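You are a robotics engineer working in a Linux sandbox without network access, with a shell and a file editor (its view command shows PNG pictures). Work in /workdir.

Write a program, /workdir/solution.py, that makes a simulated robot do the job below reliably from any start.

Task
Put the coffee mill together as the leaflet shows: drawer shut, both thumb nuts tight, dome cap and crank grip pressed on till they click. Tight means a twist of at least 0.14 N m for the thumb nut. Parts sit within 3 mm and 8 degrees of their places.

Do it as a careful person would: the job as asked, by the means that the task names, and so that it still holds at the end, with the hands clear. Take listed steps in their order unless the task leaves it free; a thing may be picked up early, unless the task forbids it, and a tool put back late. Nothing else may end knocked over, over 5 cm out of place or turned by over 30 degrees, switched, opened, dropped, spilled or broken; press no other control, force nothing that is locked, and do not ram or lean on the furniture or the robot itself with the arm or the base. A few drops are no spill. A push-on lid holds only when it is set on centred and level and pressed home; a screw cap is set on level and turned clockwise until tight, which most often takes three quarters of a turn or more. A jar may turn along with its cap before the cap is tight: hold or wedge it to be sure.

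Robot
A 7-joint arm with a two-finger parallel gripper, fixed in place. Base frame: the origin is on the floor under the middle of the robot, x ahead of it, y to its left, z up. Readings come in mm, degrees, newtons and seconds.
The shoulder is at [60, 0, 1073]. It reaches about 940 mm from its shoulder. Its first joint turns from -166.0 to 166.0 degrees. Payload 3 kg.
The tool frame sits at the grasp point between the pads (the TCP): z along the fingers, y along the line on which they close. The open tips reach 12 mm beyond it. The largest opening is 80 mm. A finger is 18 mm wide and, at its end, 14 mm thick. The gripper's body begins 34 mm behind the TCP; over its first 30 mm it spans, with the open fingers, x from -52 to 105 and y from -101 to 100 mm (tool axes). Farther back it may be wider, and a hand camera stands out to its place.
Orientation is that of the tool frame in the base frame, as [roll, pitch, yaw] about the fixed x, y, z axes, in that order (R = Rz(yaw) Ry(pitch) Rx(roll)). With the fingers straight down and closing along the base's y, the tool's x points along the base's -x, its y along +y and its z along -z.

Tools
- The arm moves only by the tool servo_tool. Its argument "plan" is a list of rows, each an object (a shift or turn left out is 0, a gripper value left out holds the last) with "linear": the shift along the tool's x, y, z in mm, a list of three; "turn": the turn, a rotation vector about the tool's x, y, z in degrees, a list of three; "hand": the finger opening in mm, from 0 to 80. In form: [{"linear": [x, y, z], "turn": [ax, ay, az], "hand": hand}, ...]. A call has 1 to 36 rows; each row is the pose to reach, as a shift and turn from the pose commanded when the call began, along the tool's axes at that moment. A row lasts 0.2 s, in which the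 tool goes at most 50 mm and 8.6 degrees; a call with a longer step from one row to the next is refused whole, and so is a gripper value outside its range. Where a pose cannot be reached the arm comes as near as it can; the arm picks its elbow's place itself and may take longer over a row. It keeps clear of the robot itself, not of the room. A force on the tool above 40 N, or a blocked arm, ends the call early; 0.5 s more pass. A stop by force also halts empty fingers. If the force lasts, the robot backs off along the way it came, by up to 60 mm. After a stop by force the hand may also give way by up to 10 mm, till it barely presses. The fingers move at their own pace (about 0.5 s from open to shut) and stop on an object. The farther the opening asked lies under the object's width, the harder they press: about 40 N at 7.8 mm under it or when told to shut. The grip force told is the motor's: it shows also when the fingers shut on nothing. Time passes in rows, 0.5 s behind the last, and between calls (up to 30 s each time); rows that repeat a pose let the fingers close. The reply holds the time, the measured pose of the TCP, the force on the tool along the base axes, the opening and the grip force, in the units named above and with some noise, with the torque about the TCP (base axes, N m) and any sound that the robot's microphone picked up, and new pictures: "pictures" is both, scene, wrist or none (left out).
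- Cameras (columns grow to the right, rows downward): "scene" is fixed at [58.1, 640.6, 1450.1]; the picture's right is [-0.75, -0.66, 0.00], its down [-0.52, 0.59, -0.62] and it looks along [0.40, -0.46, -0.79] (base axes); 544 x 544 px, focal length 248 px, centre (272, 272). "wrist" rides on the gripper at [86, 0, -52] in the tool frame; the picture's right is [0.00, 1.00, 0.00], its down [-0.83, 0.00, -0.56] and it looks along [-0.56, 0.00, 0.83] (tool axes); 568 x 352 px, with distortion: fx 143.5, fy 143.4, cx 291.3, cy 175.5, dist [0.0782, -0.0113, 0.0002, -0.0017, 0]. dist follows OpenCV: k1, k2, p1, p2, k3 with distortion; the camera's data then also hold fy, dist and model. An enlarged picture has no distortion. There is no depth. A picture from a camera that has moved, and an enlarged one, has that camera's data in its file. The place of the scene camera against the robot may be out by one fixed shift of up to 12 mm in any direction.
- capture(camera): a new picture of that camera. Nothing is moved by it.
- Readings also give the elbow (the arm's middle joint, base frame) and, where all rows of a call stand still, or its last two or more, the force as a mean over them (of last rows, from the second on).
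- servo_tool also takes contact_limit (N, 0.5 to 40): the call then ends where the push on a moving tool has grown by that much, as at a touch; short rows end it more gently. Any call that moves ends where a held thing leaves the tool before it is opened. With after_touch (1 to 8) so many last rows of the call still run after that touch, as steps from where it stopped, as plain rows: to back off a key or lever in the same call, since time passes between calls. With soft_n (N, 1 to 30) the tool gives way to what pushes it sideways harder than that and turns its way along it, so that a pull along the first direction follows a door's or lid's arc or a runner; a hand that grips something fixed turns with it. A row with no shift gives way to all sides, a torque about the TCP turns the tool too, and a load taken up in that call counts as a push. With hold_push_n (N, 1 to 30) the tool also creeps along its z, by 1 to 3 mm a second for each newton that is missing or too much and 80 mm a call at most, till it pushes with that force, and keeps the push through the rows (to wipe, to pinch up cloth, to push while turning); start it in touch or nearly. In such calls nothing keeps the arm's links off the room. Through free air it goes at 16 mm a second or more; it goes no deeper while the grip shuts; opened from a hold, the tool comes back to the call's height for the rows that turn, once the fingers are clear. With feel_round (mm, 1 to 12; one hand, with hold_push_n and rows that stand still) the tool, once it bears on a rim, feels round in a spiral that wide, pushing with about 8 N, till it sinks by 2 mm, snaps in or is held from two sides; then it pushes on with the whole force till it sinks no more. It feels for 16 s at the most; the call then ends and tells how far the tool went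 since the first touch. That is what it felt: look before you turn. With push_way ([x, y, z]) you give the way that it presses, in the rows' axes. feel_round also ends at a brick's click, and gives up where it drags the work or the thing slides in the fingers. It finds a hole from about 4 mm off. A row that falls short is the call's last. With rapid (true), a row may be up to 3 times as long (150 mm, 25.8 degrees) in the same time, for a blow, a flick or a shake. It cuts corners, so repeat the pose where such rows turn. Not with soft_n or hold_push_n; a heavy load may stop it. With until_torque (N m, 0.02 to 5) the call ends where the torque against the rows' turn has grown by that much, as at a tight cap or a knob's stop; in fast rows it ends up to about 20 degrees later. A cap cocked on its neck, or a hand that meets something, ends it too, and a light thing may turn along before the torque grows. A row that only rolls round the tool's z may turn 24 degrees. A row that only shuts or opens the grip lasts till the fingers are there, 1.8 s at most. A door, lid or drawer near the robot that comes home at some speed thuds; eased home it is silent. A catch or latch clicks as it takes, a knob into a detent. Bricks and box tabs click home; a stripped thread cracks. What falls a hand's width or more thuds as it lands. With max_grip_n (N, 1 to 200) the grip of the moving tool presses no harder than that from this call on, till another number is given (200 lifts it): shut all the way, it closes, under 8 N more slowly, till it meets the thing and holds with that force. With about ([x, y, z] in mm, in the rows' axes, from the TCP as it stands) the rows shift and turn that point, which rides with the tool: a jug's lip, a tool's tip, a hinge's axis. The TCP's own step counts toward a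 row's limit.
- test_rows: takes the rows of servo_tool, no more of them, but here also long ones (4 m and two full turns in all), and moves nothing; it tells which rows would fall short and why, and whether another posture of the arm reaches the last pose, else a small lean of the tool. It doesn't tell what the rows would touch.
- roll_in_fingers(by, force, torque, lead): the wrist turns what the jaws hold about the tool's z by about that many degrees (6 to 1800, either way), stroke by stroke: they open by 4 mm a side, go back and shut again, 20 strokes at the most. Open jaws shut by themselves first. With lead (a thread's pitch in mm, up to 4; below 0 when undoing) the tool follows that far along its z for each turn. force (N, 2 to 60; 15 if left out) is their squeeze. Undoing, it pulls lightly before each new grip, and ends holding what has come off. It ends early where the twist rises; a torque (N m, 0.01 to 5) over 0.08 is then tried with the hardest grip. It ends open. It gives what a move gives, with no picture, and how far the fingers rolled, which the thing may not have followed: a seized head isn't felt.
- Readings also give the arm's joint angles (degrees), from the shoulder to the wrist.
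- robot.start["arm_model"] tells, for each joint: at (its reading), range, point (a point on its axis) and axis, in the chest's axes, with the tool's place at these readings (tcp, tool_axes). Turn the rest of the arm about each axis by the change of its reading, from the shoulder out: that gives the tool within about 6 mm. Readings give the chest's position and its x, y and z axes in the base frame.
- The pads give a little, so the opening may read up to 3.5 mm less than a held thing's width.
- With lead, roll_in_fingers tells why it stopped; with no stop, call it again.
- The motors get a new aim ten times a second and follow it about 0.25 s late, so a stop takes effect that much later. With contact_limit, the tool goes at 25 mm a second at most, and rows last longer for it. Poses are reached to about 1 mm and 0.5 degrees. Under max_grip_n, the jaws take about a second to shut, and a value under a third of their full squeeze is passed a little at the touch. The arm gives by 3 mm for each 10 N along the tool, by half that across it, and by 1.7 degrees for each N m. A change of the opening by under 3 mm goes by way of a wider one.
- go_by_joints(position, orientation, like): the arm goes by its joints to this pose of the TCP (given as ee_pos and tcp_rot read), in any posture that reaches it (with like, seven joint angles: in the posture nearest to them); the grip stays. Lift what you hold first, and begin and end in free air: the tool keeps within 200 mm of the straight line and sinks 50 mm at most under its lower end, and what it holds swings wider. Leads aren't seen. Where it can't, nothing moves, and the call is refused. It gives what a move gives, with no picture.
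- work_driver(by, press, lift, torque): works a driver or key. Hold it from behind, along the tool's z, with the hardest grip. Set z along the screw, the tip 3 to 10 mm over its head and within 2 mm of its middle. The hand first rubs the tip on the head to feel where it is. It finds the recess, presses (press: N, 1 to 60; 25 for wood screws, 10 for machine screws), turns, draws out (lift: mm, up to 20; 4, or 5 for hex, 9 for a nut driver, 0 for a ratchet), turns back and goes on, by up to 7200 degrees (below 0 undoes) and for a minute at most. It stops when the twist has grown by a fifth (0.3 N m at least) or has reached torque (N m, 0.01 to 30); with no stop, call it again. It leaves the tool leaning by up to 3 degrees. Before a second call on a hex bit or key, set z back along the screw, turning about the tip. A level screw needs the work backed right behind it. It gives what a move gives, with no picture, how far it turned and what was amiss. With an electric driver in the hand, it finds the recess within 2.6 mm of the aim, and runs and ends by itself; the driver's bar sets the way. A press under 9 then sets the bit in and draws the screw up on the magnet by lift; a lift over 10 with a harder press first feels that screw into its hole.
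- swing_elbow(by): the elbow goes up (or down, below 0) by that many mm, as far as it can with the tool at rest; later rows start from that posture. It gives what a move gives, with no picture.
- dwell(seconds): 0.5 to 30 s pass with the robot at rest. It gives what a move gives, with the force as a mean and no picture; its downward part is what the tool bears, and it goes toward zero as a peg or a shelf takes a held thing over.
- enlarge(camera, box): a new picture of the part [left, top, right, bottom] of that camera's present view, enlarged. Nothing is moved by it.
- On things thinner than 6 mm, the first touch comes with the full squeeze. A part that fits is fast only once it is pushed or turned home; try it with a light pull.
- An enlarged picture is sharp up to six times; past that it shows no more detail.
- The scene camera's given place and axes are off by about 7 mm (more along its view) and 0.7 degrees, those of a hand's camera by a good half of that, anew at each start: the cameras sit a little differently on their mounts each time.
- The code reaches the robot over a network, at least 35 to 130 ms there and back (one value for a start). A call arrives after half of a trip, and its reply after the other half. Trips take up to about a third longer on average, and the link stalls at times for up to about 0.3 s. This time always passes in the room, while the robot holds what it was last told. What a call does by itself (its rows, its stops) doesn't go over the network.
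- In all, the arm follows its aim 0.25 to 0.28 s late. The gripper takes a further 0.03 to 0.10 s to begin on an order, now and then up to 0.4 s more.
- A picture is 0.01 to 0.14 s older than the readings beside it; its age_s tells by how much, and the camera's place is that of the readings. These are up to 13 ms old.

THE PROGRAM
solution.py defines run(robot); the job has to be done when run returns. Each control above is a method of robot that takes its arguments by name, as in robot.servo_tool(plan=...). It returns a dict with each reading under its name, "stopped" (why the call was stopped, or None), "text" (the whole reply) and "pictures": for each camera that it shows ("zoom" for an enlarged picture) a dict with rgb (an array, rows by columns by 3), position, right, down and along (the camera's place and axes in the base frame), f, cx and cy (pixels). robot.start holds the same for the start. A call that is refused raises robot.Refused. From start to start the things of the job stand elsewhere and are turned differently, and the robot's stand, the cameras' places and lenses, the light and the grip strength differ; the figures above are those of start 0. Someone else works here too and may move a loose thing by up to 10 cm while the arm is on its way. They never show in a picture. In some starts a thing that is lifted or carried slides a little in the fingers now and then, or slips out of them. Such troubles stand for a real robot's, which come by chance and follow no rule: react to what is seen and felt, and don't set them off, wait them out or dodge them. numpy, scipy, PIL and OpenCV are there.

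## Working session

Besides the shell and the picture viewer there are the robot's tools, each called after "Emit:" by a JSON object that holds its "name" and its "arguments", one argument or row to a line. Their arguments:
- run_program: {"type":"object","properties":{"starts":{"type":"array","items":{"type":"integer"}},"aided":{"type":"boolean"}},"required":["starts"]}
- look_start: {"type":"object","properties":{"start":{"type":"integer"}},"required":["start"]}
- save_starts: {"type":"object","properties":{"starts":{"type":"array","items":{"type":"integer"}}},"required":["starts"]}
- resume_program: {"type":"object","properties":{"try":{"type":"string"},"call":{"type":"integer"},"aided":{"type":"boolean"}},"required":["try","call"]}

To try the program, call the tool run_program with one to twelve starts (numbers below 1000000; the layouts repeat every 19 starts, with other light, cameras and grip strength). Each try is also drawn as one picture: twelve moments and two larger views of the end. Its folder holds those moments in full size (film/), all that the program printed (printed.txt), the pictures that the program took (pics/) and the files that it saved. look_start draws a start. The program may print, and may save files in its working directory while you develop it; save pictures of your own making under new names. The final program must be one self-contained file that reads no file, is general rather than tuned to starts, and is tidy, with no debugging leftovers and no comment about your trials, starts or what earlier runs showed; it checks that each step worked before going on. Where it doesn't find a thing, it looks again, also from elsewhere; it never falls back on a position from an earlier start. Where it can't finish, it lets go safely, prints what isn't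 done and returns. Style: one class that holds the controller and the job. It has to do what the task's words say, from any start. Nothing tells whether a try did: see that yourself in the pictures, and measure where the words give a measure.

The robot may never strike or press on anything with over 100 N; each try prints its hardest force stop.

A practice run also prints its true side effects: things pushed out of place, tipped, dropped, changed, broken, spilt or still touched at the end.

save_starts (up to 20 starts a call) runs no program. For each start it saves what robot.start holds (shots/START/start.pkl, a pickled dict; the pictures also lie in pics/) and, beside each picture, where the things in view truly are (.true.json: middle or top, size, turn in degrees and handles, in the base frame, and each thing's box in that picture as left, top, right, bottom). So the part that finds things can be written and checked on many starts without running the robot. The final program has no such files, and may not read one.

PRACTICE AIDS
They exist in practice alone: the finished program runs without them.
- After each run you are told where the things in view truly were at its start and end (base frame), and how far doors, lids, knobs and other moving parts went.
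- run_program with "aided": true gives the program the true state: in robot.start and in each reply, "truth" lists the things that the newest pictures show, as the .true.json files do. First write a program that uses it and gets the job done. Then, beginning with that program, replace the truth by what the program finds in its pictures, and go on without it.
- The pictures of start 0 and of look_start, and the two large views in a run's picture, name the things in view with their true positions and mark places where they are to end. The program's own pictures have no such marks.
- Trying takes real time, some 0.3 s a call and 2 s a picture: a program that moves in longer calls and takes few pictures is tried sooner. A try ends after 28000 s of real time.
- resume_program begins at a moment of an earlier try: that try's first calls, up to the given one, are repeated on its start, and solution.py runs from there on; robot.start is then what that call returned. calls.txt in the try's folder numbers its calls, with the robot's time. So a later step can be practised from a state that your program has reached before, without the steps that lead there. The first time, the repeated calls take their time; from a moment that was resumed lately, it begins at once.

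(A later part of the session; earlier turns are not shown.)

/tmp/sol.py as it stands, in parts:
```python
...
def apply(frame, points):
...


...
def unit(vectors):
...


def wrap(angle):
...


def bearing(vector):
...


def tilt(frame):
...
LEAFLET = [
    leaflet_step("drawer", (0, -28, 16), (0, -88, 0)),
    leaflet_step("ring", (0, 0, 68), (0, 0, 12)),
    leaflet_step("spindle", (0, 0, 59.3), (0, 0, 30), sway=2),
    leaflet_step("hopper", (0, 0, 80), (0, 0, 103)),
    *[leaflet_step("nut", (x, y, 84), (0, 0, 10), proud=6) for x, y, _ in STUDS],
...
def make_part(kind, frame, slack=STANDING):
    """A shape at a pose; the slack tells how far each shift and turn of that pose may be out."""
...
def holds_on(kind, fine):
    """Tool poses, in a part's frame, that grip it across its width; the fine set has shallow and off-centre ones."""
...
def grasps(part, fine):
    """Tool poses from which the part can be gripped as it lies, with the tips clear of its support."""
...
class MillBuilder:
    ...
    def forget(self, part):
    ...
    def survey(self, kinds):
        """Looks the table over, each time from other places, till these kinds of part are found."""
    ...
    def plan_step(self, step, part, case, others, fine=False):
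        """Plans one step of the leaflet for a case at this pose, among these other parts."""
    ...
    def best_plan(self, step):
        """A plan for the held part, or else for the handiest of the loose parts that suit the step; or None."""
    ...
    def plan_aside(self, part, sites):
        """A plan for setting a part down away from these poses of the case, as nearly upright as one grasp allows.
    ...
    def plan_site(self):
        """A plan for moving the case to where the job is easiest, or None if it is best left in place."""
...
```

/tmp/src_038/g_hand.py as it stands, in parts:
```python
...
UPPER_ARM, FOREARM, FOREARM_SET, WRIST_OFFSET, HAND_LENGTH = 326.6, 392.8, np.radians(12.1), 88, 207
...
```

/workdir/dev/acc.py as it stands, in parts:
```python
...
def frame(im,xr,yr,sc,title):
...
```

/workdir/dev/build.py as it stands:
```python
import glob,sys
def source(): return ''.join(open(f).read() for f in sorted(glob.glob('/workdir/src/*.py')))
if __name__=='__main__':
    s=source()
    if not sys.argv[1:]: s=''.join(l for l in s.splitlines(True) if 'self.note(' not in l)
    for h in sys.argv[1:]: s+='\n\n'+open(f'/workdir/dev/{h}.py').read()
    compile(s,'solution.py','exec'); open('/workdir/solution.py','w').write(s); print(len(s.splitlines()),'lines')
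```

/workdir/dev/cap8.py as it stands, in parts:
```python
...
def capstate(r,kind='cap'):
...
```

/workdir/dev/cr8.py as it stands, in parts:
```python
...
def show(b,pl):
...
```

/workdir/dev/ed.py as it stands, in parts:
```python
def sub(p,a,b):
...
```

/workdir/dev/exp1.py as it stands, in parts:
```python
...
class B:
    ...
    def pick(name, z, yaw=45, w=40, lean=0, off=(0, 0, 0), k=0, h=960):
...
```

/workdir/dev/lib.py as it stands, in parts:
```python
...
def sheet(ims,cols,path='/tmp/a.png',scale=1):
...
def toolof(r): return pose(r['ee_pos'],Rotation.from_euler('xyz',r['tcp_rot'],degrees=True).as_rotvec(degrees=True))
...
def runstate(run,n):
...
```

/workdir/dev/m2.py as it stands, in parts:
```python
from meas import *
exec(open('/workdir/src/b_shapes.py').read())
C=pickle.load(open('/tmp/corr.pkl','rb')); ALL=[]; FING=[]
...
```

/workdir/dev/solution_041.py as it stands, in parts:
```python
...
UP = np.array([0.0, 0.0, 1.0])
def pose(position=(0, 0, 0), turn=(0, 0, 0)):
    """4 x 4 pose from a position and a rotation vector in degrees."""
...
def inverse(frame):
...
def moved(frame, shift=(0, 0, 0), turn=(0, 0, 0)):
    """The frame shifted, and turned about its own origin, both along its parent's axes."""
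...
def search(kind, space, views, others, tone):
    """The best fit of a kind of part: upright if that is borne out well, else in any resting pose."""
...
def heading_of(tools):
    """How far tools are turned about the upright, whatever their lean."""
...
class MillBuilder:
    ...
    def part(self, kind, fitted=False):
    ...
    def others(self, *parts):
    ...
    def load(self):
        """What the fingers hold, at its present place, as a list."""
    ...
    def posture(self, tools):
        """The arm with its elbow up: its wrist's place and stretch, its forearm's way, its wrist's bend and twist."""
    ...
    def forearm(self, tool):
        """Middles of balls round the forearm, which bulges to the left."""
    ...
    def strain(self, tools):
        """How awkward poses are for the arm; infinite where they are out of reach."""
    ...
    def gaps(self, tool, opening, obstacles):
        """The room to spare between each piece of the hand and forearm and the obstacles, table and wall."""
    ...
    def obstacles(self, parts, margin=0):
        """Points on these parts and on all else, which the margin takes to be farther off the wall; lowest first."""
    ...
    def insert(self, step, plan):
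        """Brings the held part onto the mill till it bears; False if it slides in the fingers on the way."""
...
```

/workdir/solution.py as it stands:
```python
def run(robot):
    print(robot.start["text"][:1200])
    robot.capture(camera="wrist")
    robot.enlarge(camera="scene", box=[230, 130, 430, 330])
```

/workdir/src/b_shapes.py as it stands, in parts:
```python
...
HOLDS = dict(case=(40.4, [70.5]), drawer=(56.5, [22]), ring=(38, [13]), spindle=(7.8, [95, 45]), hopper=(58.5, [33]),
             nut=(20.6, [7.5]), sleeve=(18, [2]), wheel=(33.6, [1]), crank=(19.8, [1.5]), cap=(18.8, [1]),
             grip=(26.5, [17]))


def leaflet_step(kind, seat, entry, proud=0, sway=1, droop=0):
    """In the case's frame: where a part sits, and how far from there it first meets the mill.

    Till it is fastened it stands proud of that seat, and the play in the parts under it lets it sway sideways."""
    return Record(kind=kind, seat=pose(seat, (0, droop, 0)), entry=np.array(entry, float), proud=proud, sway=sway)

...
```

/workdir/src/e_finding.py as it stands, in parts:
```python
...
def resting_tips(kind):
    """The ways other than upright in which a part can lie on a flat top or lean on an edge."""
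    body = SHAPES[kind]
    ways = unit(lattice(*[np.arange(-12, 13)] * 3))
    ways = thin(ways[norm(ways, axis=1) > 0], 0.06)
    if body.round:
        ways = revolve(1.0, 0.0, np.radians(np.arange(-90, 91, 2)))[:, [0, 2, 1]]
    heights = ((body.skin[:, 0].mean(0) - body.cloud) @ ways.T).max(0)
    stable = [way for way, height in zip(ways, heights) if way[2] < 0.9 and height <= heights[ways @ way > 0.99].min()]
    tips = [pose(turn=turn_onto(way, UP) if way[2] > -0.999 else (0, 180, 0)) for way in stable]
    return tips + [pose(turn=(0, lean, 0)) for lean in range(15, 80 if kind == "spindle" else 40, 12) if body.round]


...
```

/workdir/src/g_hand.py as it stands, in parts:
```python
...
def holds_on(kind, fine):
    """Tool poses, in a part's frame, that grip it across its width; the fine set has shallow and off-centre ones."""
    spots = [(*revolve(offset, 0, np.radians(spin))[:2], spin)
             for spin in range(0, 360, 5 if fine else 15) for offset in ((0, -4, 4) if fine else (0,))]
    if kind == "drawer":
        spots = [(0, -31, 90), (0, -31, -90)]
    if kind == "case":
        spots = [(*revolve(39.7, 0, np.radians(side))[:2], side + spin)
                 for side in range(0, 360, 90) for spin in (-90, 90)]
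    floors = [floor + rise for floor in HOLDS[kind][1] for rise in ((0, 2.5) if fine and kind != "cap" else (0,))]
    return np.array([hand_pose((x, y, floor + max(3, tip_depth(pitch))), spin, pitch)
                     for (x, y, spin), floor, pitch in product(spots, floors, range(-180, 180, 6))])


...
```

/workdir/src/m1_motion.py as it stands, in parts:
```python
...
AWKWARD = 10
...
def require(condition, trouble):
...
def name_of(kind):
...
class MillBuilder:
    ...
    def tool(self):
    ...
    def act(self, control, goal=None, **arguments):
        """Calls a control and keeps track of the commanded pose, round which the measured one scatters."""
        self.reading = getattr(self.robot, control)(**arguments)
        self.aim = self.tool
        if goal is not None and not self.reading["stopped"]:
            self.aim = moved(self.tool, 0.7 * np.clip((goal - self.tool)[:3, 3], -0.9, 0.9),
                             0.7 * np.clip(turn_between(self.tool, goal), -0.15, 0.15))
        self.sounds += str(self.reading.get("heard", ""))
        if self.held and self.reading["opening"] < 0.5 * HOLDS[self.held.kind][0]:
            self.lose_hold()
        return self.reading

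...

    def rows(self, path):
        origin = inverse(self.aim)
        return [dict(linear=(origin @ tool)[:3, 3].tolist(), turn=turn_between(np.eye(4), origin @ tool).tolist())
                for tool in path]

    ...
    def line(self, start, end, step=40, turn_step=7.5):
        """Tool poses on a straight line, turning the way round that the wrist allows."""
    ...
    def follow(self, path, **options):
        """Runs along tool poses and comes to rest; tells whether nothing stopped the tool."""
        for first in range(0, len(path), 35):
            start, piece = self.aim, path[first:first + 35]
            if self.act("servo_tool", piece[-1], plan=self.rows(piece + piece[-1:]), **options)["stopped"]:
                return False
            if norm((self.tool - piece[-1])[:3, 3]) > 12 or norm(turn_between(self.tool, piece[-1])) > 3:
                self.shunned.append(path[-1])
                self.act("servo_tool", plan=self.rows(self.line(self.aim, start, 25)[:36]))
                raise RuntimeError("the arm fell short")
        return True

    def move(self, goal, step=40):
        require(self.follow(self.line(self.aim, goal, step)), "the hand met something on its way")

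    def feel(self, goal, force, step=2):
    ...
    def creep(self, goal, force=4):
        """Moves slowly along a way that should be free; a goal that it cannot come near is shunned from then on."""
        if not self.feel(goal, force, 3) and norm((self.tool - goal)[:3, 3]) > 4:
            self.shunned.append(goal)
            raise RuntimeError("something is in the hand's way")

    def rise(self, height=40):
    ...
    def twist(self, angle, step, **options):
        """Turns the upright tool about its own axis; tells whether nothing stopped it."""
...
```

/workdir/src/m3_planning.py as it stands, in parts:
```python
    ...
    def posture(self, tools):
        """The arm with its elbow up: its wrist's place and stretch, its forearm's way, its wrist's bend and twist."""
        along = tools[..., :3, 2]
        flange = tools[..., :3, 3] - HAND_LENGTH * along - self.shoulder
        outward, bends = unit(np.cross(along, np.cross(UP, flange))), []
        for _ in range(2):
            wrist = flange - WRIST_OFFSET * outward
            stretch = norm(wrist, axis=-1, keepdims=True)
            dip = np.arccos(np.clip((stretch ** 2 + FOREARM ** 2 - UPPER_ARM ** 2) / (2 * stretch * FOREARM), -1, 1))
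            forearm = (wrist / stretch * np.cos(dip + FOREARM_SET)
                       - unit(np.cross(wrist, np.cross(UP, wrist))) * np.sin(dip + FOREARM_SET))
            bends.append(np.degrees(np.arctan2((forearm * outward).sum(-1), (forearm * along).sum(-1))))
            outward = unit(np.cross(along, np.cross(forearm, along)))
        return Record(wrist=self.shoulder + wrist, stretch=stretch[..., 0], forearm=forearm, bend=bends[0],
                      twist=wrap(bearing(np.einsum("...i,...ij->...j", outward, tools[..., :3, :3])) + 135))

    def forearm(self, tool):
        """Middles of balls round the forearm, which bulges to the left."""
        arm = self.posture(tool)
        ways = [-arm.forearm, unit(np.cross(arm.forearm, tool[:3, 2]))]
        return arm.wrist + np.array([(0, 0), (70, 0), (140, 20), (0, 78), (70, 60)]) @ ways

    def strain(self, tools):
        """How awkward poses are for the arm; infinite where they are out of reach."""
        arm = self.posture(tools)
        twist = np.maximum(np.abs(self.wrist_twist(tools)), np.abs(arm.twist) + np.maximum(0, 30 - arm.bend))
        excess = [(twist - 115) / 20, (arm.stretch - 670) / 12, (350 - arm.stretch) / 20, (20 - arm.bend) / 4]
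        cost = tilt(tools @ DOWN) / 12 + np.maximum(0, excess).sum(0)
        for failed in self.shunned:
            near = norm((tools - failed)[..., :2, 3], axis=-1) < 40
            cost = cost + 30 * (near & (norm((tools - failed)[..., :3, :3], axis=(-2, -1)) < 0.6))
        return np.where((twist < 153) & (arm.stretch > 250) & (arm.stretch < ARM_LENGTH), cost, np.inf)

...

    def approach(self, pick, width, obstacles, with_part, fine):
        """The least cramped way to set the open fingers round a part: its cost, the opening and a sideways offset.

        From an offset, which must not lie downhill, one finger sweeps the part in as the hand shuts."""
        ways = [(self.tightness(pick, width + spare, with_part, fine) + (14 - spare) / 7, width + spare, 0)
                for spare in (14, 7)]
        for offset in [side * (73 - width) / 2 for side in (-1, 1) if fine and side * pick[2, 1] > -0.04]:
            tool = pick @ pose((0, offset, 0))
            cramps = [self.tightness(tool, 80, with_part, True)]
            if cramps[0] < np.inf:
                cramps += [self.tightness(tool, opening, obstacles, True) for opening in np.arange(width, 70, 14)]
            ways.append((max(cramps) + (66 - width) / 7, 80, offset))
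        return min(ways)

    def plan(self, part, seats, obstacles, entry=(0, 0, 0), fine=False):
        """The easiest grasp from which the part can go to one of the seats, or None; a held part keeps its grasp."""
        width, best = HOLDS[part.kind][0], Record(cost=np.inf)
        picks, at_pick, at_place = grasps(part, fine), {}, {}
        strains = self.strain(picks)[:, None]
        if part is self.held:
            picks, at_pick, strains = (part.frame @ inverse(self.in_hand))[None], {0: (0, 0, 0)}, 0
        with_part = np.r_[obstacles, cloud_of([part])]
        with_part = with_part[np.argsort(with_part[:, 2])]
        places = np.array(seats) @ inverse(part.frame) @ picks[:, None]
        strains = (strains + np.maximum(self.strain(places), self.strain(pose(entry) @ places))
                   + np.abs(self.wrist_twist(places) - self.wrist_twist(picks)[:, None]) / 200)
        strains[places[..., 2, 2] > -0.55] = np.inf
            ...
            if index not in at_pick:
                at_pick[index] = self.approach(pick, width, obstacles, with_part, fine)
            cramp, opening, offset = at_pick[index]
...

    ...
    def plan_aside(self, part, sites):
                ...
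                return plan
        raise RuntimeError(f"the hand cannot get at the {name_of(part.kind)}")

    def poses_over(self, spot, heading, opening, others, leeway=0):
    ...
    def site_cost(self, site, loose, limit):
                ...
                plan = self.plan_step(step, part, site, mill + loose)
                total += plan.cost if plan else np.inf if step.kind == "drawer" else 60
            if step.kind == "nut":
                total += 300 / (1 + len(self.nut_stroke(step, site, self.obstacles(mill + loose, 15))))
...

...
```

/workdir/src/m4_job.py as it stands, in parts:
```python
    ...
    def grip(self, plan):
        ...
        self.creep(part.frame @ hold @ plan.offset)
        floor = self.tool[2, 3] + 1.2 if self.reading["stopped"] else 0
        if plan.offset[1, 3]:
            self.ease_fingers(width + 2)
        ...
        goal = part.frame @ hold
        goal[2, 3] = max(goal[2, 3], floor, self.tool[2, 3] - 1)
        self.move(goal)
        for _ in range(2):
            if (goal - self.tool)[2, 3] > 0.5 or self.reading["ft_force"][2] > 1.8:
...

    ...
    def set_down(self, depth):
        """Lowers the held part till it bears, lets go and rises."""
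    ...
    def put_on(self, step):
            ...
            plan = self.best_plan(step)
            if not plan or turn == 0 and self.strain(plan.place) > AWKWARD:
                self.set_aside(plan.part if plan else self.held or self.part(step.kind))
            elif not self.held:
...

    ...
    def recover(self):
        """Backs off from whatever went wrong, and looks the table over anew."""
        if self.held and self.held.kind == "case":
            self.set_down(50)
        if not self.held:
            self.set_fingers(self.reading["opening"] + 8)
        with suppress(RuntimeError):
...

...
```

```bash
cd /workdir && cp dev/solution_041.py solution.py; export OMP_NUM_THREADS=1 OPENBLAS_NUM_THREADS=1 && python3 - <<'E'
import sys; sys.path.insert(0,'/workdir/dev')
from cr8 import *
b=capstate('040_start407','crank'); c=b.part('case')
ch=pose((428,286,c.frame[2,3]),139*UP)@inverse(c.frame)
for p in b.parts:
    if p.step or p.kind=='case': p.frame=ch@p.frame
am=pickle.load(open('shots/0/start.pkl','rb'))['arm_model']
q=[37.8,31.6,-7.7,123.6,-20.7,1.3,-148.6]; P,A,T=fk(am,q)
t=toolof(dict(ee_pos=[593.3,336.8,828.5],tcp_rot=[179.9,-24.2,21.2])); print(T[:3,3],heading_of(t))
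a=b.posture(t); print('model',a.wrist,a.forearm,a.bend,a.twist,'fk',P[4],P[5],A[4],A[5])
print(b.forearm(t)); ob=b.obstacles(b.others(b.part('crank')))
for dz in (0,-30,-70): print(b.gaps(moved(t,dz*UP),80,ob)[-5:], b.strain(moved(t,dz*UP)))
top_=np.array([428,287,923.]); d=top_-P[5]; print('tip in link frame: back',d@A[4],'side',d@A[5],'other',d@np.cross(A[4],A[5]))
print([ (p.kind,bool(p.step)) for p in b.parts])
# low bends in earlier logs
for f in sorted(glob.glob('runs/03[457]*/log.txt')+glob.glob('runs/04*/log.txt')):
    st=None; low={}
    for l in open(f):
        if l.startswith('STATE'): st=l.split()[2]
        m=re.search(r' q((?: -?\d+){7})',l)
        if m:
            j=int(m[1].split()[5])
            if j<13: low[st]=min(low.get(st,99),j)
    if low: print(f.split('/')[1],int(f.split('start')[1].split('/')[0])%19,low)
E
```

```text
[593.29 337.65 828.94] -158.8214381476169
model [ 555.44  228.94 1022.22] [ 0.54  0.25 -0.8 ] 0.38471103163813614 124.55964364339934 fk [466.87 239.58 986.98] [466.87 239.58 986.98] [ 0.39  0.16 -0.9 ] [-0.75  0.62 -0.21]
[[ 555.44  228.94 1022.22]
 [ 517.63  211.47 1078.48]
 [ 469.65  211.15 1133.23]
 [ 515.73  295.82 1016.3 ]
 [ 487.09  262.91 1073.93]]
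[28. 28. 28. 28. 28.] inf
[28. 28. 28. 28. 28.] inf
[28. 28. 28. 28. 28.] inf
tip in link frame: back 50.30188888925942 side 72.52303510237323 other -7.919974767664632
[('case', False), ('hopper', True), ('block', False), ('drawer', True), ('crank', False), ('spindle', True), ('wheel', True), ('ring', True), ('nut', True), ('nut', True), ('sleeve', True), ('grip', False), ('cap', False)]
034_start1 1 {'drawer': 7}
034_start12 12 {'drawer': -31, 'nut': 9}
034_start2 2 {None: 11, 'drawer': 12}
034_start4 4 {'nut': 9}
034_start5 5 {'drawer': 12}
035_start101 6 {'drawer': 7}
035_start105 10 {'drawer': 5}
035_start106 11 {'drawer': -19}
035_start108 13 {'drawer': 9}
035_start113 18 {'nut': 12}
035_start114 0 {'nut': -13}
035_start117 3 {'hopper': 5}
035_start120 6 {'nut': -4}
037_start217 8 {'drawer': 11}
037_start219 10 {'drawer': 4}
037_start314 10 {'drawer': 4}
037_start315 11 {'drawer': 2}
037_start317 13 {'nut': 6}
037_start318 14 {'crank': 12}
037_start322 18 {'drawer': 11}
040_start399 0 {'spindle': 12}
040_start402 3 {'hopper': 4}
040_start407 8 {'drawer': 0}
040_start411 12 {None: 4, 'drawer': 2, 'nut': 12, 'cap': 5}
040_start412 13 {None: 8, 'drawer': 9}
042_start573 3 {'hopper': 3}
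```

```bash
cd /workdir && export OMP_NUM_THREADS=1 OPENBLAS_NUM_THREADS=1 && cat > dev/arm.py <<'E'
import sys; sys.path.insert(0,'/workdir/dev')
from cr8 import *
import os
b=capstate('040_start407','crank')
am=pickle.load(open('shots/0/start.pkl','rb'))['arm_model']
if not os.path.exists('/tmp/q.pkl'):
  D=[]; seen=set()
  for f in sorted(glob.glob('runs/03[789]*/log.txt')+glob.glob('runs/04*/log.txt')):
    st=None
    for l in open(f):
        if l.startswith('STATE'): st=l.split()[2]
        m=re.search(r' q((?: -?\d+){7})',l)
        if m:
            q=np.array(m[1].split(),float); k=tuple((q[:6]//3))
            if k in seen: continue
            seen.add(k); P,A,T=fk(am,q); D.append((f.split('/')[1],st,int(l.split()[0]),q,P[5]+np.array([(0,0),(70,0),(140,20),(0,78),(70,60)])@[-A[4],A[5]],T))
  pickle.dump(D,open('/tmp/q.pkl','wb'))
D=pickle.load(open('/tmp/q.pkl','rb'))
T=np.array([d[5] for d in D]); bend=b.posture(T).bend; E=np.array([b.forearm(d[5])-d[4] for d in D]); e=norm(E[:,[0,3]],axis=2).max(1); low=np.array([d[4][:,2].min() for d in D])<1030
for lo,hi in ((-90,0),(0,5),(5,10),(10,15),(15,20),(20,25),(25,30),(30,40),(40,200)):
    m=(bend>=lo)&(bend<hi)&low
    if m.any(): print(lo,hi,m.sum(),np.percentile(e[m],[50,90,100]).round(),'dz',np.percentile(E[m][:,[0,3],2].max(1),[50,90,100]).round(), sorted({(d[0][4:].replace('start',''),d[1]) for d,x in zip(D,m) if x}) if hi<=15 else '')
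E
python3 dev/arm.py
```

```text
Traceback (most recent call last):
  File "/workdir/dev/arm.py", line 22, in <module>
    if m.any(): print(lo,hi,m.sum(),np.percentile(e[m],[50,90,100]).round(),'dz',np.percentile(E[m][:,[0,3],2].max(1),[50,90,100]).round(), sorted({(d[0][4:].replace('start',''),d[1]) for d,x in zip(D,m) if x}) if hi<=15 else '')
                                                                                                                                            ~~~~~~^^^^^^^^^^^^^^^^^^^^^^^^^^^^^^^^^^^^^^^^^^^^^^^^^^^^^^^^^^^^^^^^
TypeError: '<' not supported between instances of 'NoneType' and 'str'
```

```bash
cd /workdir && export OMP_NUM_THREADS=1 OPENBLAS_NUM_THREADS=1 && sed -i "s/,d\[1\]) for d,x/,str(d[1])) for d,x/" dev/arm.py && python3 dev/arm.py; grep -l -i "blocked" runs/0*/log.txt
```

```text
-90 0 57 [ 60. 219. 263.] dz [ 15.  99. 128.] [('315', 'drawer'), ('317', 'nut'), ('400', 'spindle'), ('402', 'hopper'), ('403', 'spindle'), ('406', 'spindle'), ('407', 'drawer'), ('408', 'grip'), ('408', 'spindle'), ('411', 'None'), ('411', 'cap'), ('411', 'drawer'), ('411', 'spindle'), ('414', 'cap'), ('573', 'hopper')]
0 5 32 [50. 78. 95.] dz [ 9. 48. 52.] [('219', 'drawer'), ('314', 'drawer'), ('315', 'drawer'), ('402', 'hopper'), ('406', 'crank'), ('407', 'drawer'), ('411', 'None'), ('411', 'drawer'), ('412', 'None'), ('573', 'hopper')]
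5 10 31 [29. 52. 83.] dz [ 2. 19. 31.] [('219', 'drawer'), ('314', 'drawer'), ('315', 'drawer'), ('317', 'nut'), ('399', 'None'), ('403', 'nut'), ('406', 'crank'), ('407', 'drawer'), ('411', 'None'), ('411', 'drawer'), ('412', 'None'), ('412', 'drawer')]
10 15 73 [27. 51. 81.] dz [ 1. 16. 38.] [('213', 'drawer'), ('217', 'drawer'), ('218', 'nut'), ('219', 'drawer'), ('304', 'drawer'), ('310', 'drawer'), ('314', 'drawer'), ('315', 'drawer'), ('317', 'nut'), ('320', 'drawer'), ('322', 'drawer'), ('399', 'None'), ('399', 'cap'), ('399', 'drawer'), ('399', 'spindle'), ('400', 'drawer'), ('403', 'nut'), ('406', 'crank'), ('407', 'drawer'), ('411', 'None'), ('411', 'nut'), ('412', 'None'), ('412', 'drawer'), ('414', 'spindle'), ('573', 'ring')]
15 20 162 [15. 33. 40.] dz [ 0.  9. 22.] 
20 25 344 [13. 31. 74.] dz [ 0.  2. 16.] 
25 30 222 [15. 28. 57.] dz [ 0.  3. 11.] 
30 40 340 [14. 25. 55.] dz [ 0.  4. 15.] 
40 200 390 [  9.  20. 121.] dz [ 0.  5. 39.] 
runs/015_start2/log.txt
```

```bash
cd /workdir && export OMP_NUM_THREADS=1 OPENBLAS_NUM_THREADS=1 && cat > dev/arm2.py <<'E'
import sys; sys.path.insert(0,'/workdir/dev')
from cr8 import *
b=capstate('040_start407','crank'); D=pickle.load(open('/tmp/q.pkl','rb'))
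am=pickle.load(open('shots/0/start.pkl','rb'))['arm_model']
q=np.array([37.8,31.6,-7.7,123.6,-20.7,1.3,-148.6]); P,A,T=fk(am,q); D.append(('x','x',0,q,P[5]+np.array([(0,0),(70,0),(140,20),(0,78),(70,60)])@[-A[4],A[5]],T))
D=[d for d in D if d[4][:,2].min()<1030]
T=np.array([d[5] for d in D]); B=np.array([d[4] for d in D]); Q=np.array([d[3] for d in D])
def model(w,mode):
    along=T[:,:3,2]; flange=T[:,:3,3]-HAND_LENGTH*along-b.shoulder
    first=outward=unit(np.cross(along,np.cross(UP,flange))); bends=[]
    for _ in range(2):
        wrist=flange-WRIST_OFFSET*outward; stretch=norm(wrist,axis=-1,keepdims=True)
        dip=np.arccos(np.clip((stretch**2+FOREARM**2-UPPER_ARM**2)/(2*stretch*FOREARM),-1,1))
        forearm=wrist/stretch*np.cos(dip+FOREARM_SET)-unit(np.cross(wrist,np.cross(UP,wrist)))*np.sin(dip+FOREARM_SET)
        bends.append(np.degrees(np.arctan2((forearm*outward).sum(-1),(forearm*along).sum(-1)))); used=outward
        k=np.radians(np.maximum(0,w-bends[0]))[:,None]
        outward=unit(np.cross(along,np.cross(forearm,along))+mode*k*first)
    side=np.cross(used,along)
    return b.shoulder+wrist[:,None]+np.array([(0,0),(70,0),(140,20),(0,78),(70,60)])@np.stack([-forearm,side],1),bends[0],wrap(bearing(np.einsum("...i,...ij->...j",outward,T[:,:3,:3]))+135)
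for w,mode in ((-99,0),(20,1),(25,1),(30,1),(20,2),(25,1.5),(35,1)):
    M,bend,tw=model(w,mode); E=M-B; e=norm(E[:,[0,3]],axis=2).max(1); dz=E[:,[0,3],2].max(1); te=np.abs(wrap(tw-(Q[:,6]*-1-45)))
    te=min((np.abs(wrap(tw-(s*Q[:,6]+o))) for s in (1,-1) for o in (45,-45,0)),key=np.median)
    print(w,mode,'last',round(e[-1]),*[f'|{lo}: e{np.percentile(e[m],[50,90]).round().astype(int)} z{np.percentile(dz[m],[90,100]).round().astype(int)} t{np.percentile(te[m],90):.0f}' for lo,hi in ((-90,0),(0,10),(10,20),(20,30)) for m in [(bend>=lo)&(bend<hi)]])
for r,s in (('037_start315','drawer'),('037_start314','drawer'),('040_start407','drawer'),('042_start573','hopper'),('037_start317','nut'),('040_start411','drawer')):
    print(r,[(d[2],int(d[3][4]),int(d[3][5]),round(x),int(d[5][2,3])) for d,x in zip(D,bend) if d[:2]==(r,s) and x<8][:7])
E
python3 dev/arm2.py
```

```text
-99 0 last 127 |-90: e[ 78 235] z[83 94] t74 |0: e[40 94] z[42 60] t23 |10: e[18 45] z[12 38] t16 |20: e[13 31] z[ 3 20] t14
20 1 last 10 |-90: e[ 72 208] z[ 5 11] t122 |0: e[20 46] z[ 5 17] t23 |10: e[17 35] z[ 8 29] t16 |20: e[13 31] z[ 3 20] t14
25 1 last 16 |-90: e[ 75 210] z[4 9] t125 |0: e[23 47] z[ 3 14] t24 |10: e[14 33] z[ 5 24] t16 |20: e[13 30] z[ 2 19] t14
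30 1 last 20 |-90: e[ 78 212] z[4 7] t127 |0: e[28 48] z[ 2 12] t25 |10: e[13 34] z[ 3 20] t17 |20: e[13 29] z[ 2 15] t14
20 2 last 25 |-90: e[ 98 219] z[2 4] t137 |0: e[30 51] z[ 2 11] t27 |10: e[14 34] z[ 5 23] t16 |20: e[13 31] z[ 3 20] t14
25 1.5 last 24 |-90: e[ 93 218] z[3 5] t135 |0: e[31 51] z[ 2 11] t26 |10: e[13 34] z[ 3 19] t17 |20: e[13 30] z[ 2 18] t14
35 1 last 23 |-90: e[ 83 214] z[3 7] t129 |0: e[31 51] z[ 2 11] t26 |10: e[13 34] z[ 2 16] t17 |20: e[13 28] z[ 1 10] t14
037_start315 [(66, -90, 4, -10, 820), (69, -104, 6, -15, 775), (71, -105, 6, -15, 774), (73, -96, 5, -12, 794), (96, -20, 7, 6, 821), (99, -21, 2, 1, 793), (102, -18, 3, 2, 793)]
037_start314 [(93, 3, 8, 8, 825), (96, 3, 4, 4, 790), (98, 3, 5, 5, 793), (99, 3, 8, 8, 793)]
040_start407 [(203, -24, 5, 4, 824), (206, -38, 0, -2, 794), (209, -36, 1, -1, 790), (210, -32, 4, 2, 794), (211, -30, 7, 5, 791), (212, -29, 8, 6, 790), (218, -35, 5, 3, 787)]
042_start573 [(243, -49, 8, 0, 831), (246, -49, 7, -1, 785), (252, -49, 10, 2, 844), (323, -36, 5, 0, 824), (325, -36, 5, 0, 832), (326, -34, 3, -2, 787), (328, -34, 3, -2, 787)]
037_start317 [(793, 102, 6, -16, 797), (796, 112, 10, -21, 764), (801, 107, 8, -18, 791), (803, 100, 7, -15, 807)]
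040_start411 [(276, 26, 7, 6, 821), (279, 38, 2, 0, 791), (281, 36, 2, 0, 792), (282, 32, 5, 3, 795), (283, 30, 7, 5, 792), (284, 29, 8, 6, 788), (291, 34, 6, 4, 792)]
```

```bash
cd /workdir && export OMP_NUM_THREADS=1 OPENBLAS_NUM_THREADS=1 && python3 - <<'E'
import sys; sys.path.insert(0,'dev')
from ed import *
# arm model
sub('src/m3_planning.py','''        """The arm with its elbow up: its wrist's place and stretch, its forearm's way, its wrist's bend and twist."""
''','''        """The arm with its elbow up: its wrist's place, stretch, axis, bend and twist, and its forearm's way.

        A wrist that is nearly folded stays close to the upright plane through the shoulder."""
''')
sub('src/m3_planning.py','''        outward, bends = unit(np.cross(along, np.cross(UP, flange))), []
        for _ in range(2):
            wrist = flange - WRIST_OFFSET * outward
''','''        ahead = unit(np.cross(along, np.cross(UP, flange)))
        outward, bends = ahead, []
        for _ in range(2):
            wrist, axis = flange - WRIST_OFFSET * outward, np.cross(outward, along)
''')
sub('src/m3_planning.py','''            outward = unit(np.cross(along, np.cross(forearm, along)))
        return Record(wrist=self.shoulder + wrist, stretch=stretch[..., 0], forearm=forearm, bend=bends[0],
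''','''            fold = np.radians(np.maximum(0, 25 - bends[0]))[..., None]
            outward = unit(np.cross(along, np.cross(forearm, along)) + fold * ahead)
        return Record(wrist=self.shoulder + wrist, stretch=stretch[..., 0], axis=axis, forearm=forearm, bend=bends[0],
''')
sub('src/m3_planning.py','''        ways = [-arm.forearm, unit(np.cross(arm.forearm, tool[:3, 2]))]
        return arm.wrist + np.array([(0, 0), (70, 0), (140, 20), (0, 78), (70, 60)]) @ ways
''','''        return arm.wrist + np.array([(0, 0), (70, 0), (140, 20), (0, 78), (70, 60)]) @ [-arm.forearm, arm.axis]
''')
sub('src/m3_planning.py','''(350 - arm.stretch) / 20, (20 - arm.bend) / 4]''','''(350 - arm.stretch) / 20, (20 - arm.bend) / 4,
                  (-2 - arm.bend) * 3]''')
# sweeps for round parts alone
sub('src/m3_planning.py','''    def approach(self, pick, width, obstacles, with_part, fine):''','''    def approach(self, part, pick, obstacles, with_part, fine):''')
sub('src/m3_planning.py','''one finger sweeps the part in as the hand shuts."""
''','''one finger sweeps a round part in as the hand shuts."""
        width, sides = HOLDS[part.kind][0], (-1, 1) if fine and part.body.round else ()
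''')
sub('src/m3_planning.py','''for side in (-1, 1) if fine and side * pick[2, 1] > -0.04]''','''for side in sides if side * pick[2, 1] > -0.04]''')
sub('src/m3_planning.py','''self.approach(pick, width, obstacles, with_part, fine)''','''self.approach(part, pick, obstacles, with_part, fine)''')
sub('src/b_shapes.py','''             grip=(26.5, [17]))
''','''             grip=(26.5, [17]))

# How much higher a part may be gripped where room is short.
SHALLOW = dict(drawer=2.5, ring=2.5, spindle=2.5, hopper=2.5, nut=2.5, crank=4.5, grip=2.5)

# Parts that are alike at both ends.
REVERSIBLE = ("ring", "sleeve", "wheel")
''')
sub('src/g_hand.py','''for rise in ((0, 2.5) if fine and kind != "cap" else (0,))]''','''for rise in sorted({0, fine * SHALLOW.get(kind, 0)})]''')
sub('src/e_finding.py','''if way[2] > -0.999 else (0, 180, 0)) for way in stable]
''','''if way[2] > -0.999 else (0, 180, 0)) for way in stable
            if way[2] > -0.9 or kind not in REVERSIBLE]
''')
# shun what blocks; look afresh at what cannot be got at
sub('src/m1_motion.py','''        require(self.follow(self.line(self.aim, goal, step)), "the hand met something on its way")
''','''        if not self.follow(self.line(self.aim, goal, step)):
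            self.shun(goal, "the arm met something on its way")
''')
sub('src/m1_motion.py','''    def rows(self, path):''','''    def shun(self, goal, trouble):
        """Gives up a pose that could not be reached, and keeps later plans away from it."""
        self.shunned.append(goal)
        raise RuntimeError(trouble)

    def rows(self, path):''')
sub('src/m1_motion.py','''                self.shunned.append(path[-1])
                self.act("servo_tool", plan=self.rows(self.line(self.aim, start, 25)[:36]))
                raise RuntimeError("the arm fell short")
''','''                self.act("servo_tool", plan=self.rows(self.line(self.aim, start, 25)[:36]))
                self.shun(path[-1], "the arm fell short")
''')
sub('src/m1_motion.py','''        """Moves slowly along a way that should be free; a goal that it cannot come near is shunned from then on."""
''','''        """Moves slowly along a way that should be free."""
''')
sub('src/m1_motion.py','''            self.shunned.append(goal)
            raise RuntimeError("something is in the hand's way")
''','''            self.shun(goal, "something is in the hand's way")

    def home_in(self, goal):
        """Moves to a pose nearby till the tool is truly there."""
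        for _ in range(3):
            self.move(goal)
            if norm((self.tool - goal)[:3, 3]) < 2.5:
                return
        self.shun(goal, "the arm fell short")
''')
sub('src/m1_motion.py','''        if self.held and self.reading["opening"] < 0.5 * HOLDS[self.held.kind][0]:
''','''        if self.held and (self.reading["opening"] < 0.5 * HOLDS[self.held.kind][0] or self.reading["finger_force"] < 2):
''')
sub('src/m3_planning.py','''        raise RuntimeError(f"the hand cannot get at the {name_of(part.kind)}")
''','''        if part is not self.held:
            self.forget(part)
        raise RuntimeError(f"the hand cannot get at the {name_of(part.kind)}")
''')
sub('src/m4_job.py','''        floor = self.tool[2, 3] + 1.2 if self.reading["stopped"] else 0
''','''        floor = self.tool[2, 3] + 1.2 if self.reading["stopped"] else (part.frame @ hold @ plan.offset)[2, 3] - 1
''')
sub('src/m4_job.py','''        goal[2, 3] = max(goal[2, 3], floor, self.tool[2, 3] - 1)
        self.move(goal)
''','''        goal[2, 3] = max(goal[2, 3], floor)
        self.home_in(goal)
''')
sub('src/m4_job.py','''        if self.held and self.held.kind == "case":
            self.set_down(50)
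''','''        if self.held and self.held.kind == "case":
            self.forget(self.held)
            self.set_down(50)
''')
E
python3 dev/build.py && python3 dev/tidy.py; python3 dev/cr8.py; python3 - <<'E'
import pickle,glob
s=pickle.load(open('/workdir/shots/0/start.pkl','rb')); print(s.keys())
D=pickle.load(open(sorted(glob.glob('/workdir/runs/*/survey.pkl'))[-1],'rb')); print(D['log'][0]['rep'].keys())
E
grep -h "^stroke" runs/04*/log.txt | awk '{print $NF}' | sort -n | awk '{a[NR]=$1} END{print a[1],a[2],a[int(NR/2)],a[NR]}'
```

```text
1942 lines
unused def __init__
unused globals {'_'}
undefined set()
unused attrs set()
classes ['MillBuilder']
[447.27 348.16 740.24] -54.28578550120517
cost 8.1 pos [557.25 371.04 760.29] head 27 rel 80 pitch 12 open 33.8 off 0.0 bend 49 twist -53 -55 stretch 584
  gaps [51. 57. 24. 24. 32. 32. 21. 16. 16.  4. 26.  3.  9. 28. 28. 28. 28. 28.]
cost 4.9 pos [557.42 370.74 760.29] head 32 rel 85 pitch 12 open 33.8 off 0.0 bend 49 twist -49 -50 stretch 584
  gaps [53. 59. 24. 24. 32. 32. 29. 23. 17.  3. 21.  8. 13. 28. 28. 28. 28. 28.]
cost 9.8 pos [577.83 353.92 758.57] head 76 rel 155 pitch 0 open 33.8 off 0.0 bend 31 twist -3 -3 stretch 550
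  gaps [58. 43. 24. 24. 33. 33. 10.  8. 25. 26. 38. -6. 45. 15. 28. 28. 23. 28.]
cost 1.4 pos [577.17 354.15 758.57] head 66 rel 145 pitch 0 open 33.8 off 0.0 bend 31 twist -13 -13 stretch 549
  gaps [59. 47. 24. 24. 33. 33. 22. 21. 26. 12. 24.  8. 57. 15. 28. 28. 23. 28.]
dict_keys(['stopped', 'text', 'clock', 'ee_pos', 'tcp_rot', 'ft_force', 'moment', 'opening', 'finger_force', 'joint angles', 'elbow', 'chest position', 'chest axes', 'pictures', 'arm_model'])
dict_keys(['stopped', 'text', 'clock', 'ee_pos', 'tcp_rot', 'ft_force', 'mean force', 'moment', 'opening', 'finger_force', 'joint angles', 'elbow', "joints allow a turn about the tool's z of", 'chest position', 'chest axes'])
7.30 7.30 15.40 43.30
```

```bash
cd /workdir && export OMP_NUM_THREADS=1 OPENBLAS_NUM_THREADS=1 && python3 - <<'E'
import sys; sys.path.insert(0,'dev')
from ed import *
sub('src/m1_motion.py','''        if self.held and (self.reading["opening"] < 0.5 * HOLDS[self.held.kind][0] or self.reading["finger_force"] < 2):
''','''        halted = self.reading["stopped"] and self.reading["finger_force"] < 2
        if self.held and (halted or self.reading["opening"] < 0.5 * HOLDS[self.held.kind][0]):
''')
E
python3 dev/build.py; cat > dev/dry.py <<'E'
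import sys,glob,re,time; sys.path.insert(0,'/workdir/dev')
from lib import *
seen={}
for d in sorted(glob.glob('/workdir/runs/0*_start*/log.txt'),reverse=True):
    s=int(d.split('start')[1].split('/')[0]); m=re.findall(r'STATE (\d+) drawer',open(d).read())
    if m and s%19 not in seen:
        try:
            b=runstate(d.split('/')[-2],int(m[0]))
            if len(b.parts)==13 and all(tilt(p.frame)<45 for p in b.parts) and int(m[0])<80: seen[s%19]=b
        except Exception: pass
def tag(b,pl): 
    a=b.posture(np.array([pl.pick,pl.place])); return f'{pl.cost:.0f}'+(f'(b{a.bend[0]:.0f},{a.bend[1]:.0f})' if a.bend.min()<8 else '')+('S' if pl.offset[1,3] else '')
for k in map(int,sys.argv[1:]):
    if k not in seen: print(k,'none'); continue
    b=seen[k]; b.shunned=[]; out=[]; t=time.time(); case=b.part('case')
    try:
        pl=b.plan_site()
        if pl:
            for p in pl.in_the_way: q=b.plan_aside(p,pl.way[::8]); p.frame=q.rest; out.append(f'aside-{p.kind} '+tag(b,q))
            case.frame=pl.seat; out.append(f'site {case.frame[:2,3].round()} {bearing(case.frame[:3,0]):.0f} '+tag(b,pl))
        for st in LEAFLET:
            for turn in range(4):
                coarse=any(b.plan_step(st,p,case.frame,b.others(p)) for p in b.parts if p.kind==st.kind and not p.step)
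                pl=b.best_plan(st)
                if not pl or turn==0 and b.strain(pl.place)>AWKWARD:
                    p=pl.part if pl else b.part(st.kind); q=b.plan_aside(p,[case.frame]); p.frame=q.rest; out.append(f'aside-{p.kind} '+tag(b,q))
                else: pl.part.frame=pl.seat if st.kind!='drawer' else case.frame@st.seat; pl.part.step=st; out.append(st.kind[:3]+('' if coarse else 'F')+' '+tag(b,pl)); break
    except RuntimeError as e: out.append('FAIL '+str(e))
    print(k,f'{time.time()-t:.0f}s',*out,flush=True)
E
(timeout 500 python3 dev/dry.py 8 11 13 0 1 2 4 5 6 7 > /tmp/d1.txt 2>&1 &  timeout 500 python3 dev/dry.py 3 10 12 9 14 15 16 17 18 > /tmp/d2.txt 2>&1; wait); cat /tmp/d1.txt /tmp/d2.txt
```

```text
1943 lines
8 150s site [426. 292.] 149 2 dra 7 rin 3 spi 2 hop 12 nut 5 nut 6 sle 5 whe 2 FAIL the hand cannot get at the crank
11 14s site [417. 300.] 3 3 dra 62(b-15,-2) rin 3 spi 2 hop 12 nut 2 nut 5 sle 5 whe 2 cra 3 cap 1 gri 4
13 20s aside-drawer 3 site [320. 409.] 141 2 dra 11 rin 2 spi 2 hop 13 nut 1 nut 3 sle 6 whe 7 cra 4 cap 1 gri 2
0 18s site [531. 353.] -60 3 dra 6 rin 5 spi 2 hop 12 nut 2 nut 3 sle 5 whe 6 cra 8 cap 2 gri 3
1 15s aside-hopper 3 site [601. 232.] -69 2 dra 10(b7,21) rin 1 spi 2 hop 12 nut 2 nut 3 sle 6 whe 1 cra 4 cap 3 gri 3
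2 14s site [656. 197.] -106 3 dra 7 rin 1 spi 2 hop 14 nut 2 nut 3 sle 5 whe 2 cra 4 cap 4 gri 4
4 19s site [649. 354.] -78 2 dra 5 rin 1 spi 2 hop 15 nut 1 nut 8 sle 5 whe 2 cra 4 cap 2 gri 2
5 18s site [612. 313.] -111 3 dra 9(b7,29) rin 4 spi 2 hop 12 nut 2 nut 2 sle 11 whe 2 cra 4 cap 2 gri 2
6 24s aside-drawer 2 site [517. 351.] 144 2 aside-drawer 2 aside-drawer 1 aside-drawer 1 aside-drawer 1 rin 1 spi 4 hop 17 nut 2 nut 2 sle 8 wheF 15 cra 3 cap 2 gri 5
7 26s site [235. 539.] 173 3 dra 3 rin 1 spi 2 hop 12 nut 2 nut 3 sle 6 whe 3 cra 7 capF 6 gri 2
3 20s aside-nut 1 site [652. 390.] -30 3 dra 4 rin 7 spi 3 hop 19(b-1,85) nut 3 nut 2 sle 15 whe 1 cra 2 cap 2 gri 2
10 22s site [566. 285.] -65 2 dra 12 rin 9 spi 2 hop 14 nut 2 nut 3 sle 5 whe 3 cra 4 cap 5 gri 3
12 15s aside-drawer 3 site [488. 306.] -40 3 dra 9 rin 3 spi 2 hop 12 nut 2 nut 5 sle 5 whe 1 cra 3 cap 3 gri 3
9 17s site [516. 428.] -100 2 dra 4 rin 1 spi 2 hop 12 nut 2 nut 3 sle 5 whe 1 cra 5 cap 4 gri 2
14 30s site [548. 247.] 137 2 dra 3 rin 4 spi 2 hop 12 nut 2 nut 8 sle 5 whe 6 cra 12(b24,8) cap 2 gri 2
15 35s site [569. 242.] -74 3 dra 9 rin 4 spi 2 hop 12 nut 2 nut 2 sle 6 whe 2 cra 5 cap 2 gri 3
16 25s site [642. 284.] -53 2 dra 6 rin 6 spi 2 hop 15 nut 1 nut 3 sle 6 whe 1 cra 2 cap 3 gri 3
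17 32s aside-nut 1 site [593. 296.] -29 3 dra 5 rin 2 spi 4 hop 14 nut 1 nut 3 sle 9 whe 1 cra 2 cap 2 gri 2
18 21s dra 7 rin 1 spi 2 hop 12 nut 3 nut 3 sle 5 whe 1 cra 3 cap 2 gri 3
```

```bash
cd /workdir && export OMP_NUM_THREADS=1 OPENBLAS_NUM_THREADS=1 && cat > /tmp/c.py <<'E'
import sys; sys.path.insert(0,'/workdir/dev')
from cr8 import *
b=runstate('042_start578',64); p=b.part('crank'); c=b.part('case'); T=inverse(b.table.frame)
print('hub',apply(T,p.frame[:3,3]),'wall',b.table.high)
C=apply(T,b.clutter)-apply(T,p.frame[:3,3]); C=C[np.abs(C[:,0])<60]; print([(z,round(C[np.abs(C[:,2]-z)<6,1].min())) for z in (10,50,100,150,200,250)])
picks=grasps(p,True); picks=picks[b.strain(picks)<12]; print(len(picks))
site=pose((426,292,c.frame[2,3]),149*UP); mill=[make_part('case',site)]+[make_part(s.kind,site@s.seat) for s in LEAFLET[:8]]
for name,parts in (('alone',[]),('now',b.others(p)),('mill',mill)):
    ob=b.obstacles(parts+[p],-5); res=[]
    for pk in picks[::2]:
        g=b.gaps(pk,26.8,ob); res.append((g.min(),g.argmin(),round(heading_of(inverse(p.frame)@pk)),round(np.degrees(np.arcsin(pk[2,0])))))
    res=np.array(sorted(res,key=lambda x:-x[0])); ok=res[res[:,0]>-1.2]; print(name,len(ok),res[:3].round(1).tolist(), {int(a):(int(ok[ok[:,3]==a,2].min()),int(ok[ok[:,3]==a,2].max())) for a in set(ok[:,3])})
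E
timeout 200 python3 /tmp/c.py
```

```text
hub [132.57 660.73  -0.01] wall [458.21 844.29]
[(10, 66), (50, 76), (100, 86), (150, 101), (200, 111), (250, 126)]
4680
alone 153 [[2.0, 1.0, 90.0, -18.0], [2.0, 1.0, 90.0, 6.0], [2.0, 1.0, 90.0, 6.0]] {0: (115, 115), -30: (145, 150), 6: (80, 110), -24: (50, 145), 12: (-115, -115), -18: (50, 130), 18: (-125, -100), -12: (65, 135), 24: (-130, -120), -6: (60, 125), 30: (-135, -135)}
now 5 [[0.8, 8.0, -105.0, 18.0], [0.5, 8.0, -110.0, 18.0], [-0.6, 9.0, -100.0, 18.0]] {18: (-115, -100)}
mill 0 [[-1.5, 1.0, 120.0, 0.0], [-1.5, 1.0, 120.0, 0.0], [-3.0, 6.0, -10.0, 48.0]] {}
```

```bash
cd /workdir && export OMP_NUM_THREADS=1 OPENBLAS_NUM_THREADS=1 && python3 - <<'E'
import sys; sys.path.insert(0,'dev')
from ed import *
sub('src/m3_planning.py','''one finger sweeps a round part in as the hand shuts."""
        width, sides = HOLDS[part.kind][0], (-1, 1) if fine and part.body.round else ()
''','''one finger sweeps the part in as the hand shuts. That swings a
        part that is not round, so it is the last resort there."""
        width = HOLDS[part.kind][0]
''')
sub('src/m3_planning.py','''for side in sides if side * pick[2, 1] > -0.04]''','''for side in (-1, 1) if fine and side * pick[2, 1] > -0.04]''')
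sub('src/m3_planning.py','''(max(cramps) + (66 - width) / 7, 80, offset))''','''(max(cramps) + (66 - width) / 7 + 25 * (not part.body.round), 80, offset))''')
sub('src/m3_planning.py','''                total += plan.cost if plan else np.inf if step.kind == "drawer" else 60
''','''                hemmed_in = 60 + max(0, 220 - norm((part.frame - site)[:2, 3]))
                total += plan.cost if plan else np.inf if step.kind == "drawer" else hemmed_in
''')
sub('src/m4_job.py','''            if not plan or turn == 0 and self.strain(plan.place) > AWKWARD:
''','''            if not plan or turn == 0 and max(self.strain(plan.place), self.strain(plan.pick) / 2.5) > AWKWARD:
''')
open('dev/dry.py','w').write('''import sys,glob,re,time; sys.path.insert(0,'/workdir/dev')
from lib import *
seen={}
for d in sorted(glob.glob('/workdir/runs/0*_start*/log.txt'),reverse=True):
    s=int(d.split('start')[1].split('/')[0]); m=re.findall(r'STATE (\\d+) drawer',open(d).read())
    if m:
        try:
            b=runstate(d.split('/')[-2],int(m[0]))
            if len(b.parts)==13 and all(tilt(p.frame)<45 for p in b.parts) and int(m[0])<80: seen.setdefault(s%19,[]).append(b)
        except Exception: pass
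def tag(b,pl): 
    a=b.posture(np.array([pl.pick,pl.place])); return f'{pl.cost:.0f}'+(f'(b{a.bend[0]:.0f},{a.bend[1]:.0f})' if a.bend.min()<8 else '')+('S' if pl.offset[1,3] else '')
for arg in sys.argv[1:]:
    k,i=map(int,(arg+':0').split(':')[:2])
    if len(seen.get(k,[]))<=i: print(arg,'none'); continue
    b=seen[k][i]; b.shunned=[]; out=[]; t=time.time(); case=b.part('case')
    try:
        for st in LEAFLET:
            for turn in range(4):
                pl=st.kind=='drawer' and b.plan_site()
                if pl:
                    for p in pl.in_the_way: q=b.plan_aside(p,pl.way[::8]); p.frame=q.rest; out.append(f'aside-{p.kind} '+tag(b,q))
                    case.frame=pl.seat; out.append(f'site {case.frame[:2,3].round()} {bearing(case.frame[:3,0]):.0f} '+tag(b,pl))
                coarse=any(b.plan_step(st,p,case.frame,b.others(p)) for p in b.parts if p.kind==st.kind and not p.step)
                pl=b.best_plan(st)
                if not pl or turn==0 and max(b.strain(pl.place),b.strain(pl.pick)/2.5)>AWKWARD:
                    p=pl.part if pl else b.part(st.kind); q=b.plan_aside(p,[case.frame]); p.frame=q.rest; out.append(f'aside-{p.kind} '+tag(b,q))
                else: pl.part.frame=pl.seat if st.kind!='drawer' else case.frame@st.seat; pl.part.step=st; out.append(st.kind[:3]+('' if coarse else 'F')+' '+tag(b,pl)); break
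    except RuntimeError as e: out.append('FAIL '+str(e))
    print(arg,f'{time.time()-t:.0f}s',*out,flush=True)
''')
E
python3 dev/build.py; (timeout 300 python3 dev/dry.py 8 11 6:1 > /tmp/d1.txt 2>&1 &  timeout 300 python3 dev/dry.py 6 8:1 > /tmp/d2.txt 2>&1; wait); cat /tmp/d1.txt /tmp/d2.txt
```

```text
1945 lines
8 147s aside-drawer 4 site [386. 312.] -81 3 dra 14 rin 3 spi 2 hop 12 nut 3 nut 5 sle 5 whe 2 aside-crank 16(b5,30) cra 2 aside-cap 68(b-10,21)S cap 2 gri 3
11 42s site [417. 300.] 3 3 aside-drawer 55(b-15,36) dra 8 rin 3 spi 2 hop 12 nut 2 nut 5 sle 5 whe 2 cra 3 cap 1 gri 4
6:1 34s site [657. 292.] -86 3 dra 4 rin 1 spi 4 hop 14 nut 1 nut 15(b-2,20) sle 5 wheF 20S cra 5 cap 2 gri 6
6 63s aside-drawer 2 site [517. 351.] 144 2 aside-drawer 2 site [517. 351.] -36 3 dra 5 rin 1 spi 4 hop 17 nut 2 nut 2 sle 8 wheF 15 cra 2 cap 2 gri 5
8:1 90s aside-drawer 4 site [386. 312.] -81 3 dra 14 rin 3 spi 2 hop 12 nut 2 nut 5 sle 5 whe 2 aside-crank 16(b5,30) cra 2 capF 22S gri 3
```

```bash
cd /workdir && export OMP_NUM_THREADS=1 OPENBLAS_NUM_THREADS=1 && cat > /tmp/c.py <<'E'
import sys; sys.path.insert(0,'/workdir/dev')
from cr8 import *
b=capstate('037_start315','drawer'); c=b.part('case'); c.frame=pose((417,300,c.frame[2,3]),3*UP); p=b.part('drawer')
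for fine in (False,True): show(b,b.plan_step(LEAFLET[0],p,c.frame,b.others(p),fine))
im=[top(b)]
b=capstate('037_start310','wheel'); im.append(top(b)); sheet(im,2)
E
cat > /tmp/c2.py <<'E'
import sys; sys.path.insert(0,'/workdir/dev')
from cr8 import *
for r in ('037_start310','035_start101'):
  b=capstate(r,'wheel'); st=[s for s in LEAFLET if s.kind=='wheel'][0]
  for sh in (0,2.5):
    SHALLOW['wheel']=sh; holds_on.cache_clear(); show(b,b.best_plan(st))
E
(timeout 200 python3 /tmp/c.py > /tmp/d1.txt 2>&1 & timeout 200 python3 /tmp/c2.py > /tmp/d2.txt 2>&1; wait); cat /tmp/d1.txt /tmp/d2.txt
```

```text
cost 61.4 pos [140.04 536.73 776.61] head 73 rel 90 pitch -24 open 70.5 off 0.0 bend -15 twist -61 -53 stretch 405
  gaps [59. 98. 38. 38. 46. 46. 10. 10. 82. 33. 58.  3. 69. 28. 28. 28. 28. 28.]
cost 36.3 pos [140.04 536.73 776.29] head 73 rel 90 pitch 0 open 80 off -8.25 bend 23 twist -53 -53 stretch 463
  gaps [63. 98. 42. 42. 49. 51. 12. 12. 77. 80. 96.  3. 63. 28. 28. 28. 28. 28.]
cost 15.4 pos [613.75 652.16 756.22] head 34 rel -101 pitch -24 open 47.6 off 0.0 bend 35 twist -69 -61 stretch 713
  gaps [19. 31. 17. 17. 25. 25. 13. 13.  4. -1. 23. 11. 29. 28. 28. 28. 28. 28.]
cost 11.5 pos [614.19 651.62 758.72] head 44 rel -91 pitch -24 open 47.6 off 0.0 bend 32 twist -54 -51 stretch 710
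  gaps [25. 26. 20. 20. 27. 27. 26. 31.  7.  1. 26. 30. 40. 28. 28. 28. 28. 28.]
cost 13.2 pos [614.1  652.31 756.61] head 34 rel -100 pitch -24 open 47.6 off 0.0 bend 35 twist -69 -60 stretch 713
  gaps [19. 30. 17. 17. 25. 25. 13. 14.  4.  0. 24. 11. 30. 28. 28. 28. 28. 28.]
cost 11.5 pos [614.54 651.77 759.11] head 44 rel -90 pitch -24 open 47.6 off 0.0 bend 32 twist -53 -50 stretch 710
  gaps [25. 26. 20. 20. 27. 27. 26. 31.  7.  1. 26. 30. 40. 28. 28. 28. 28. 28.]
```

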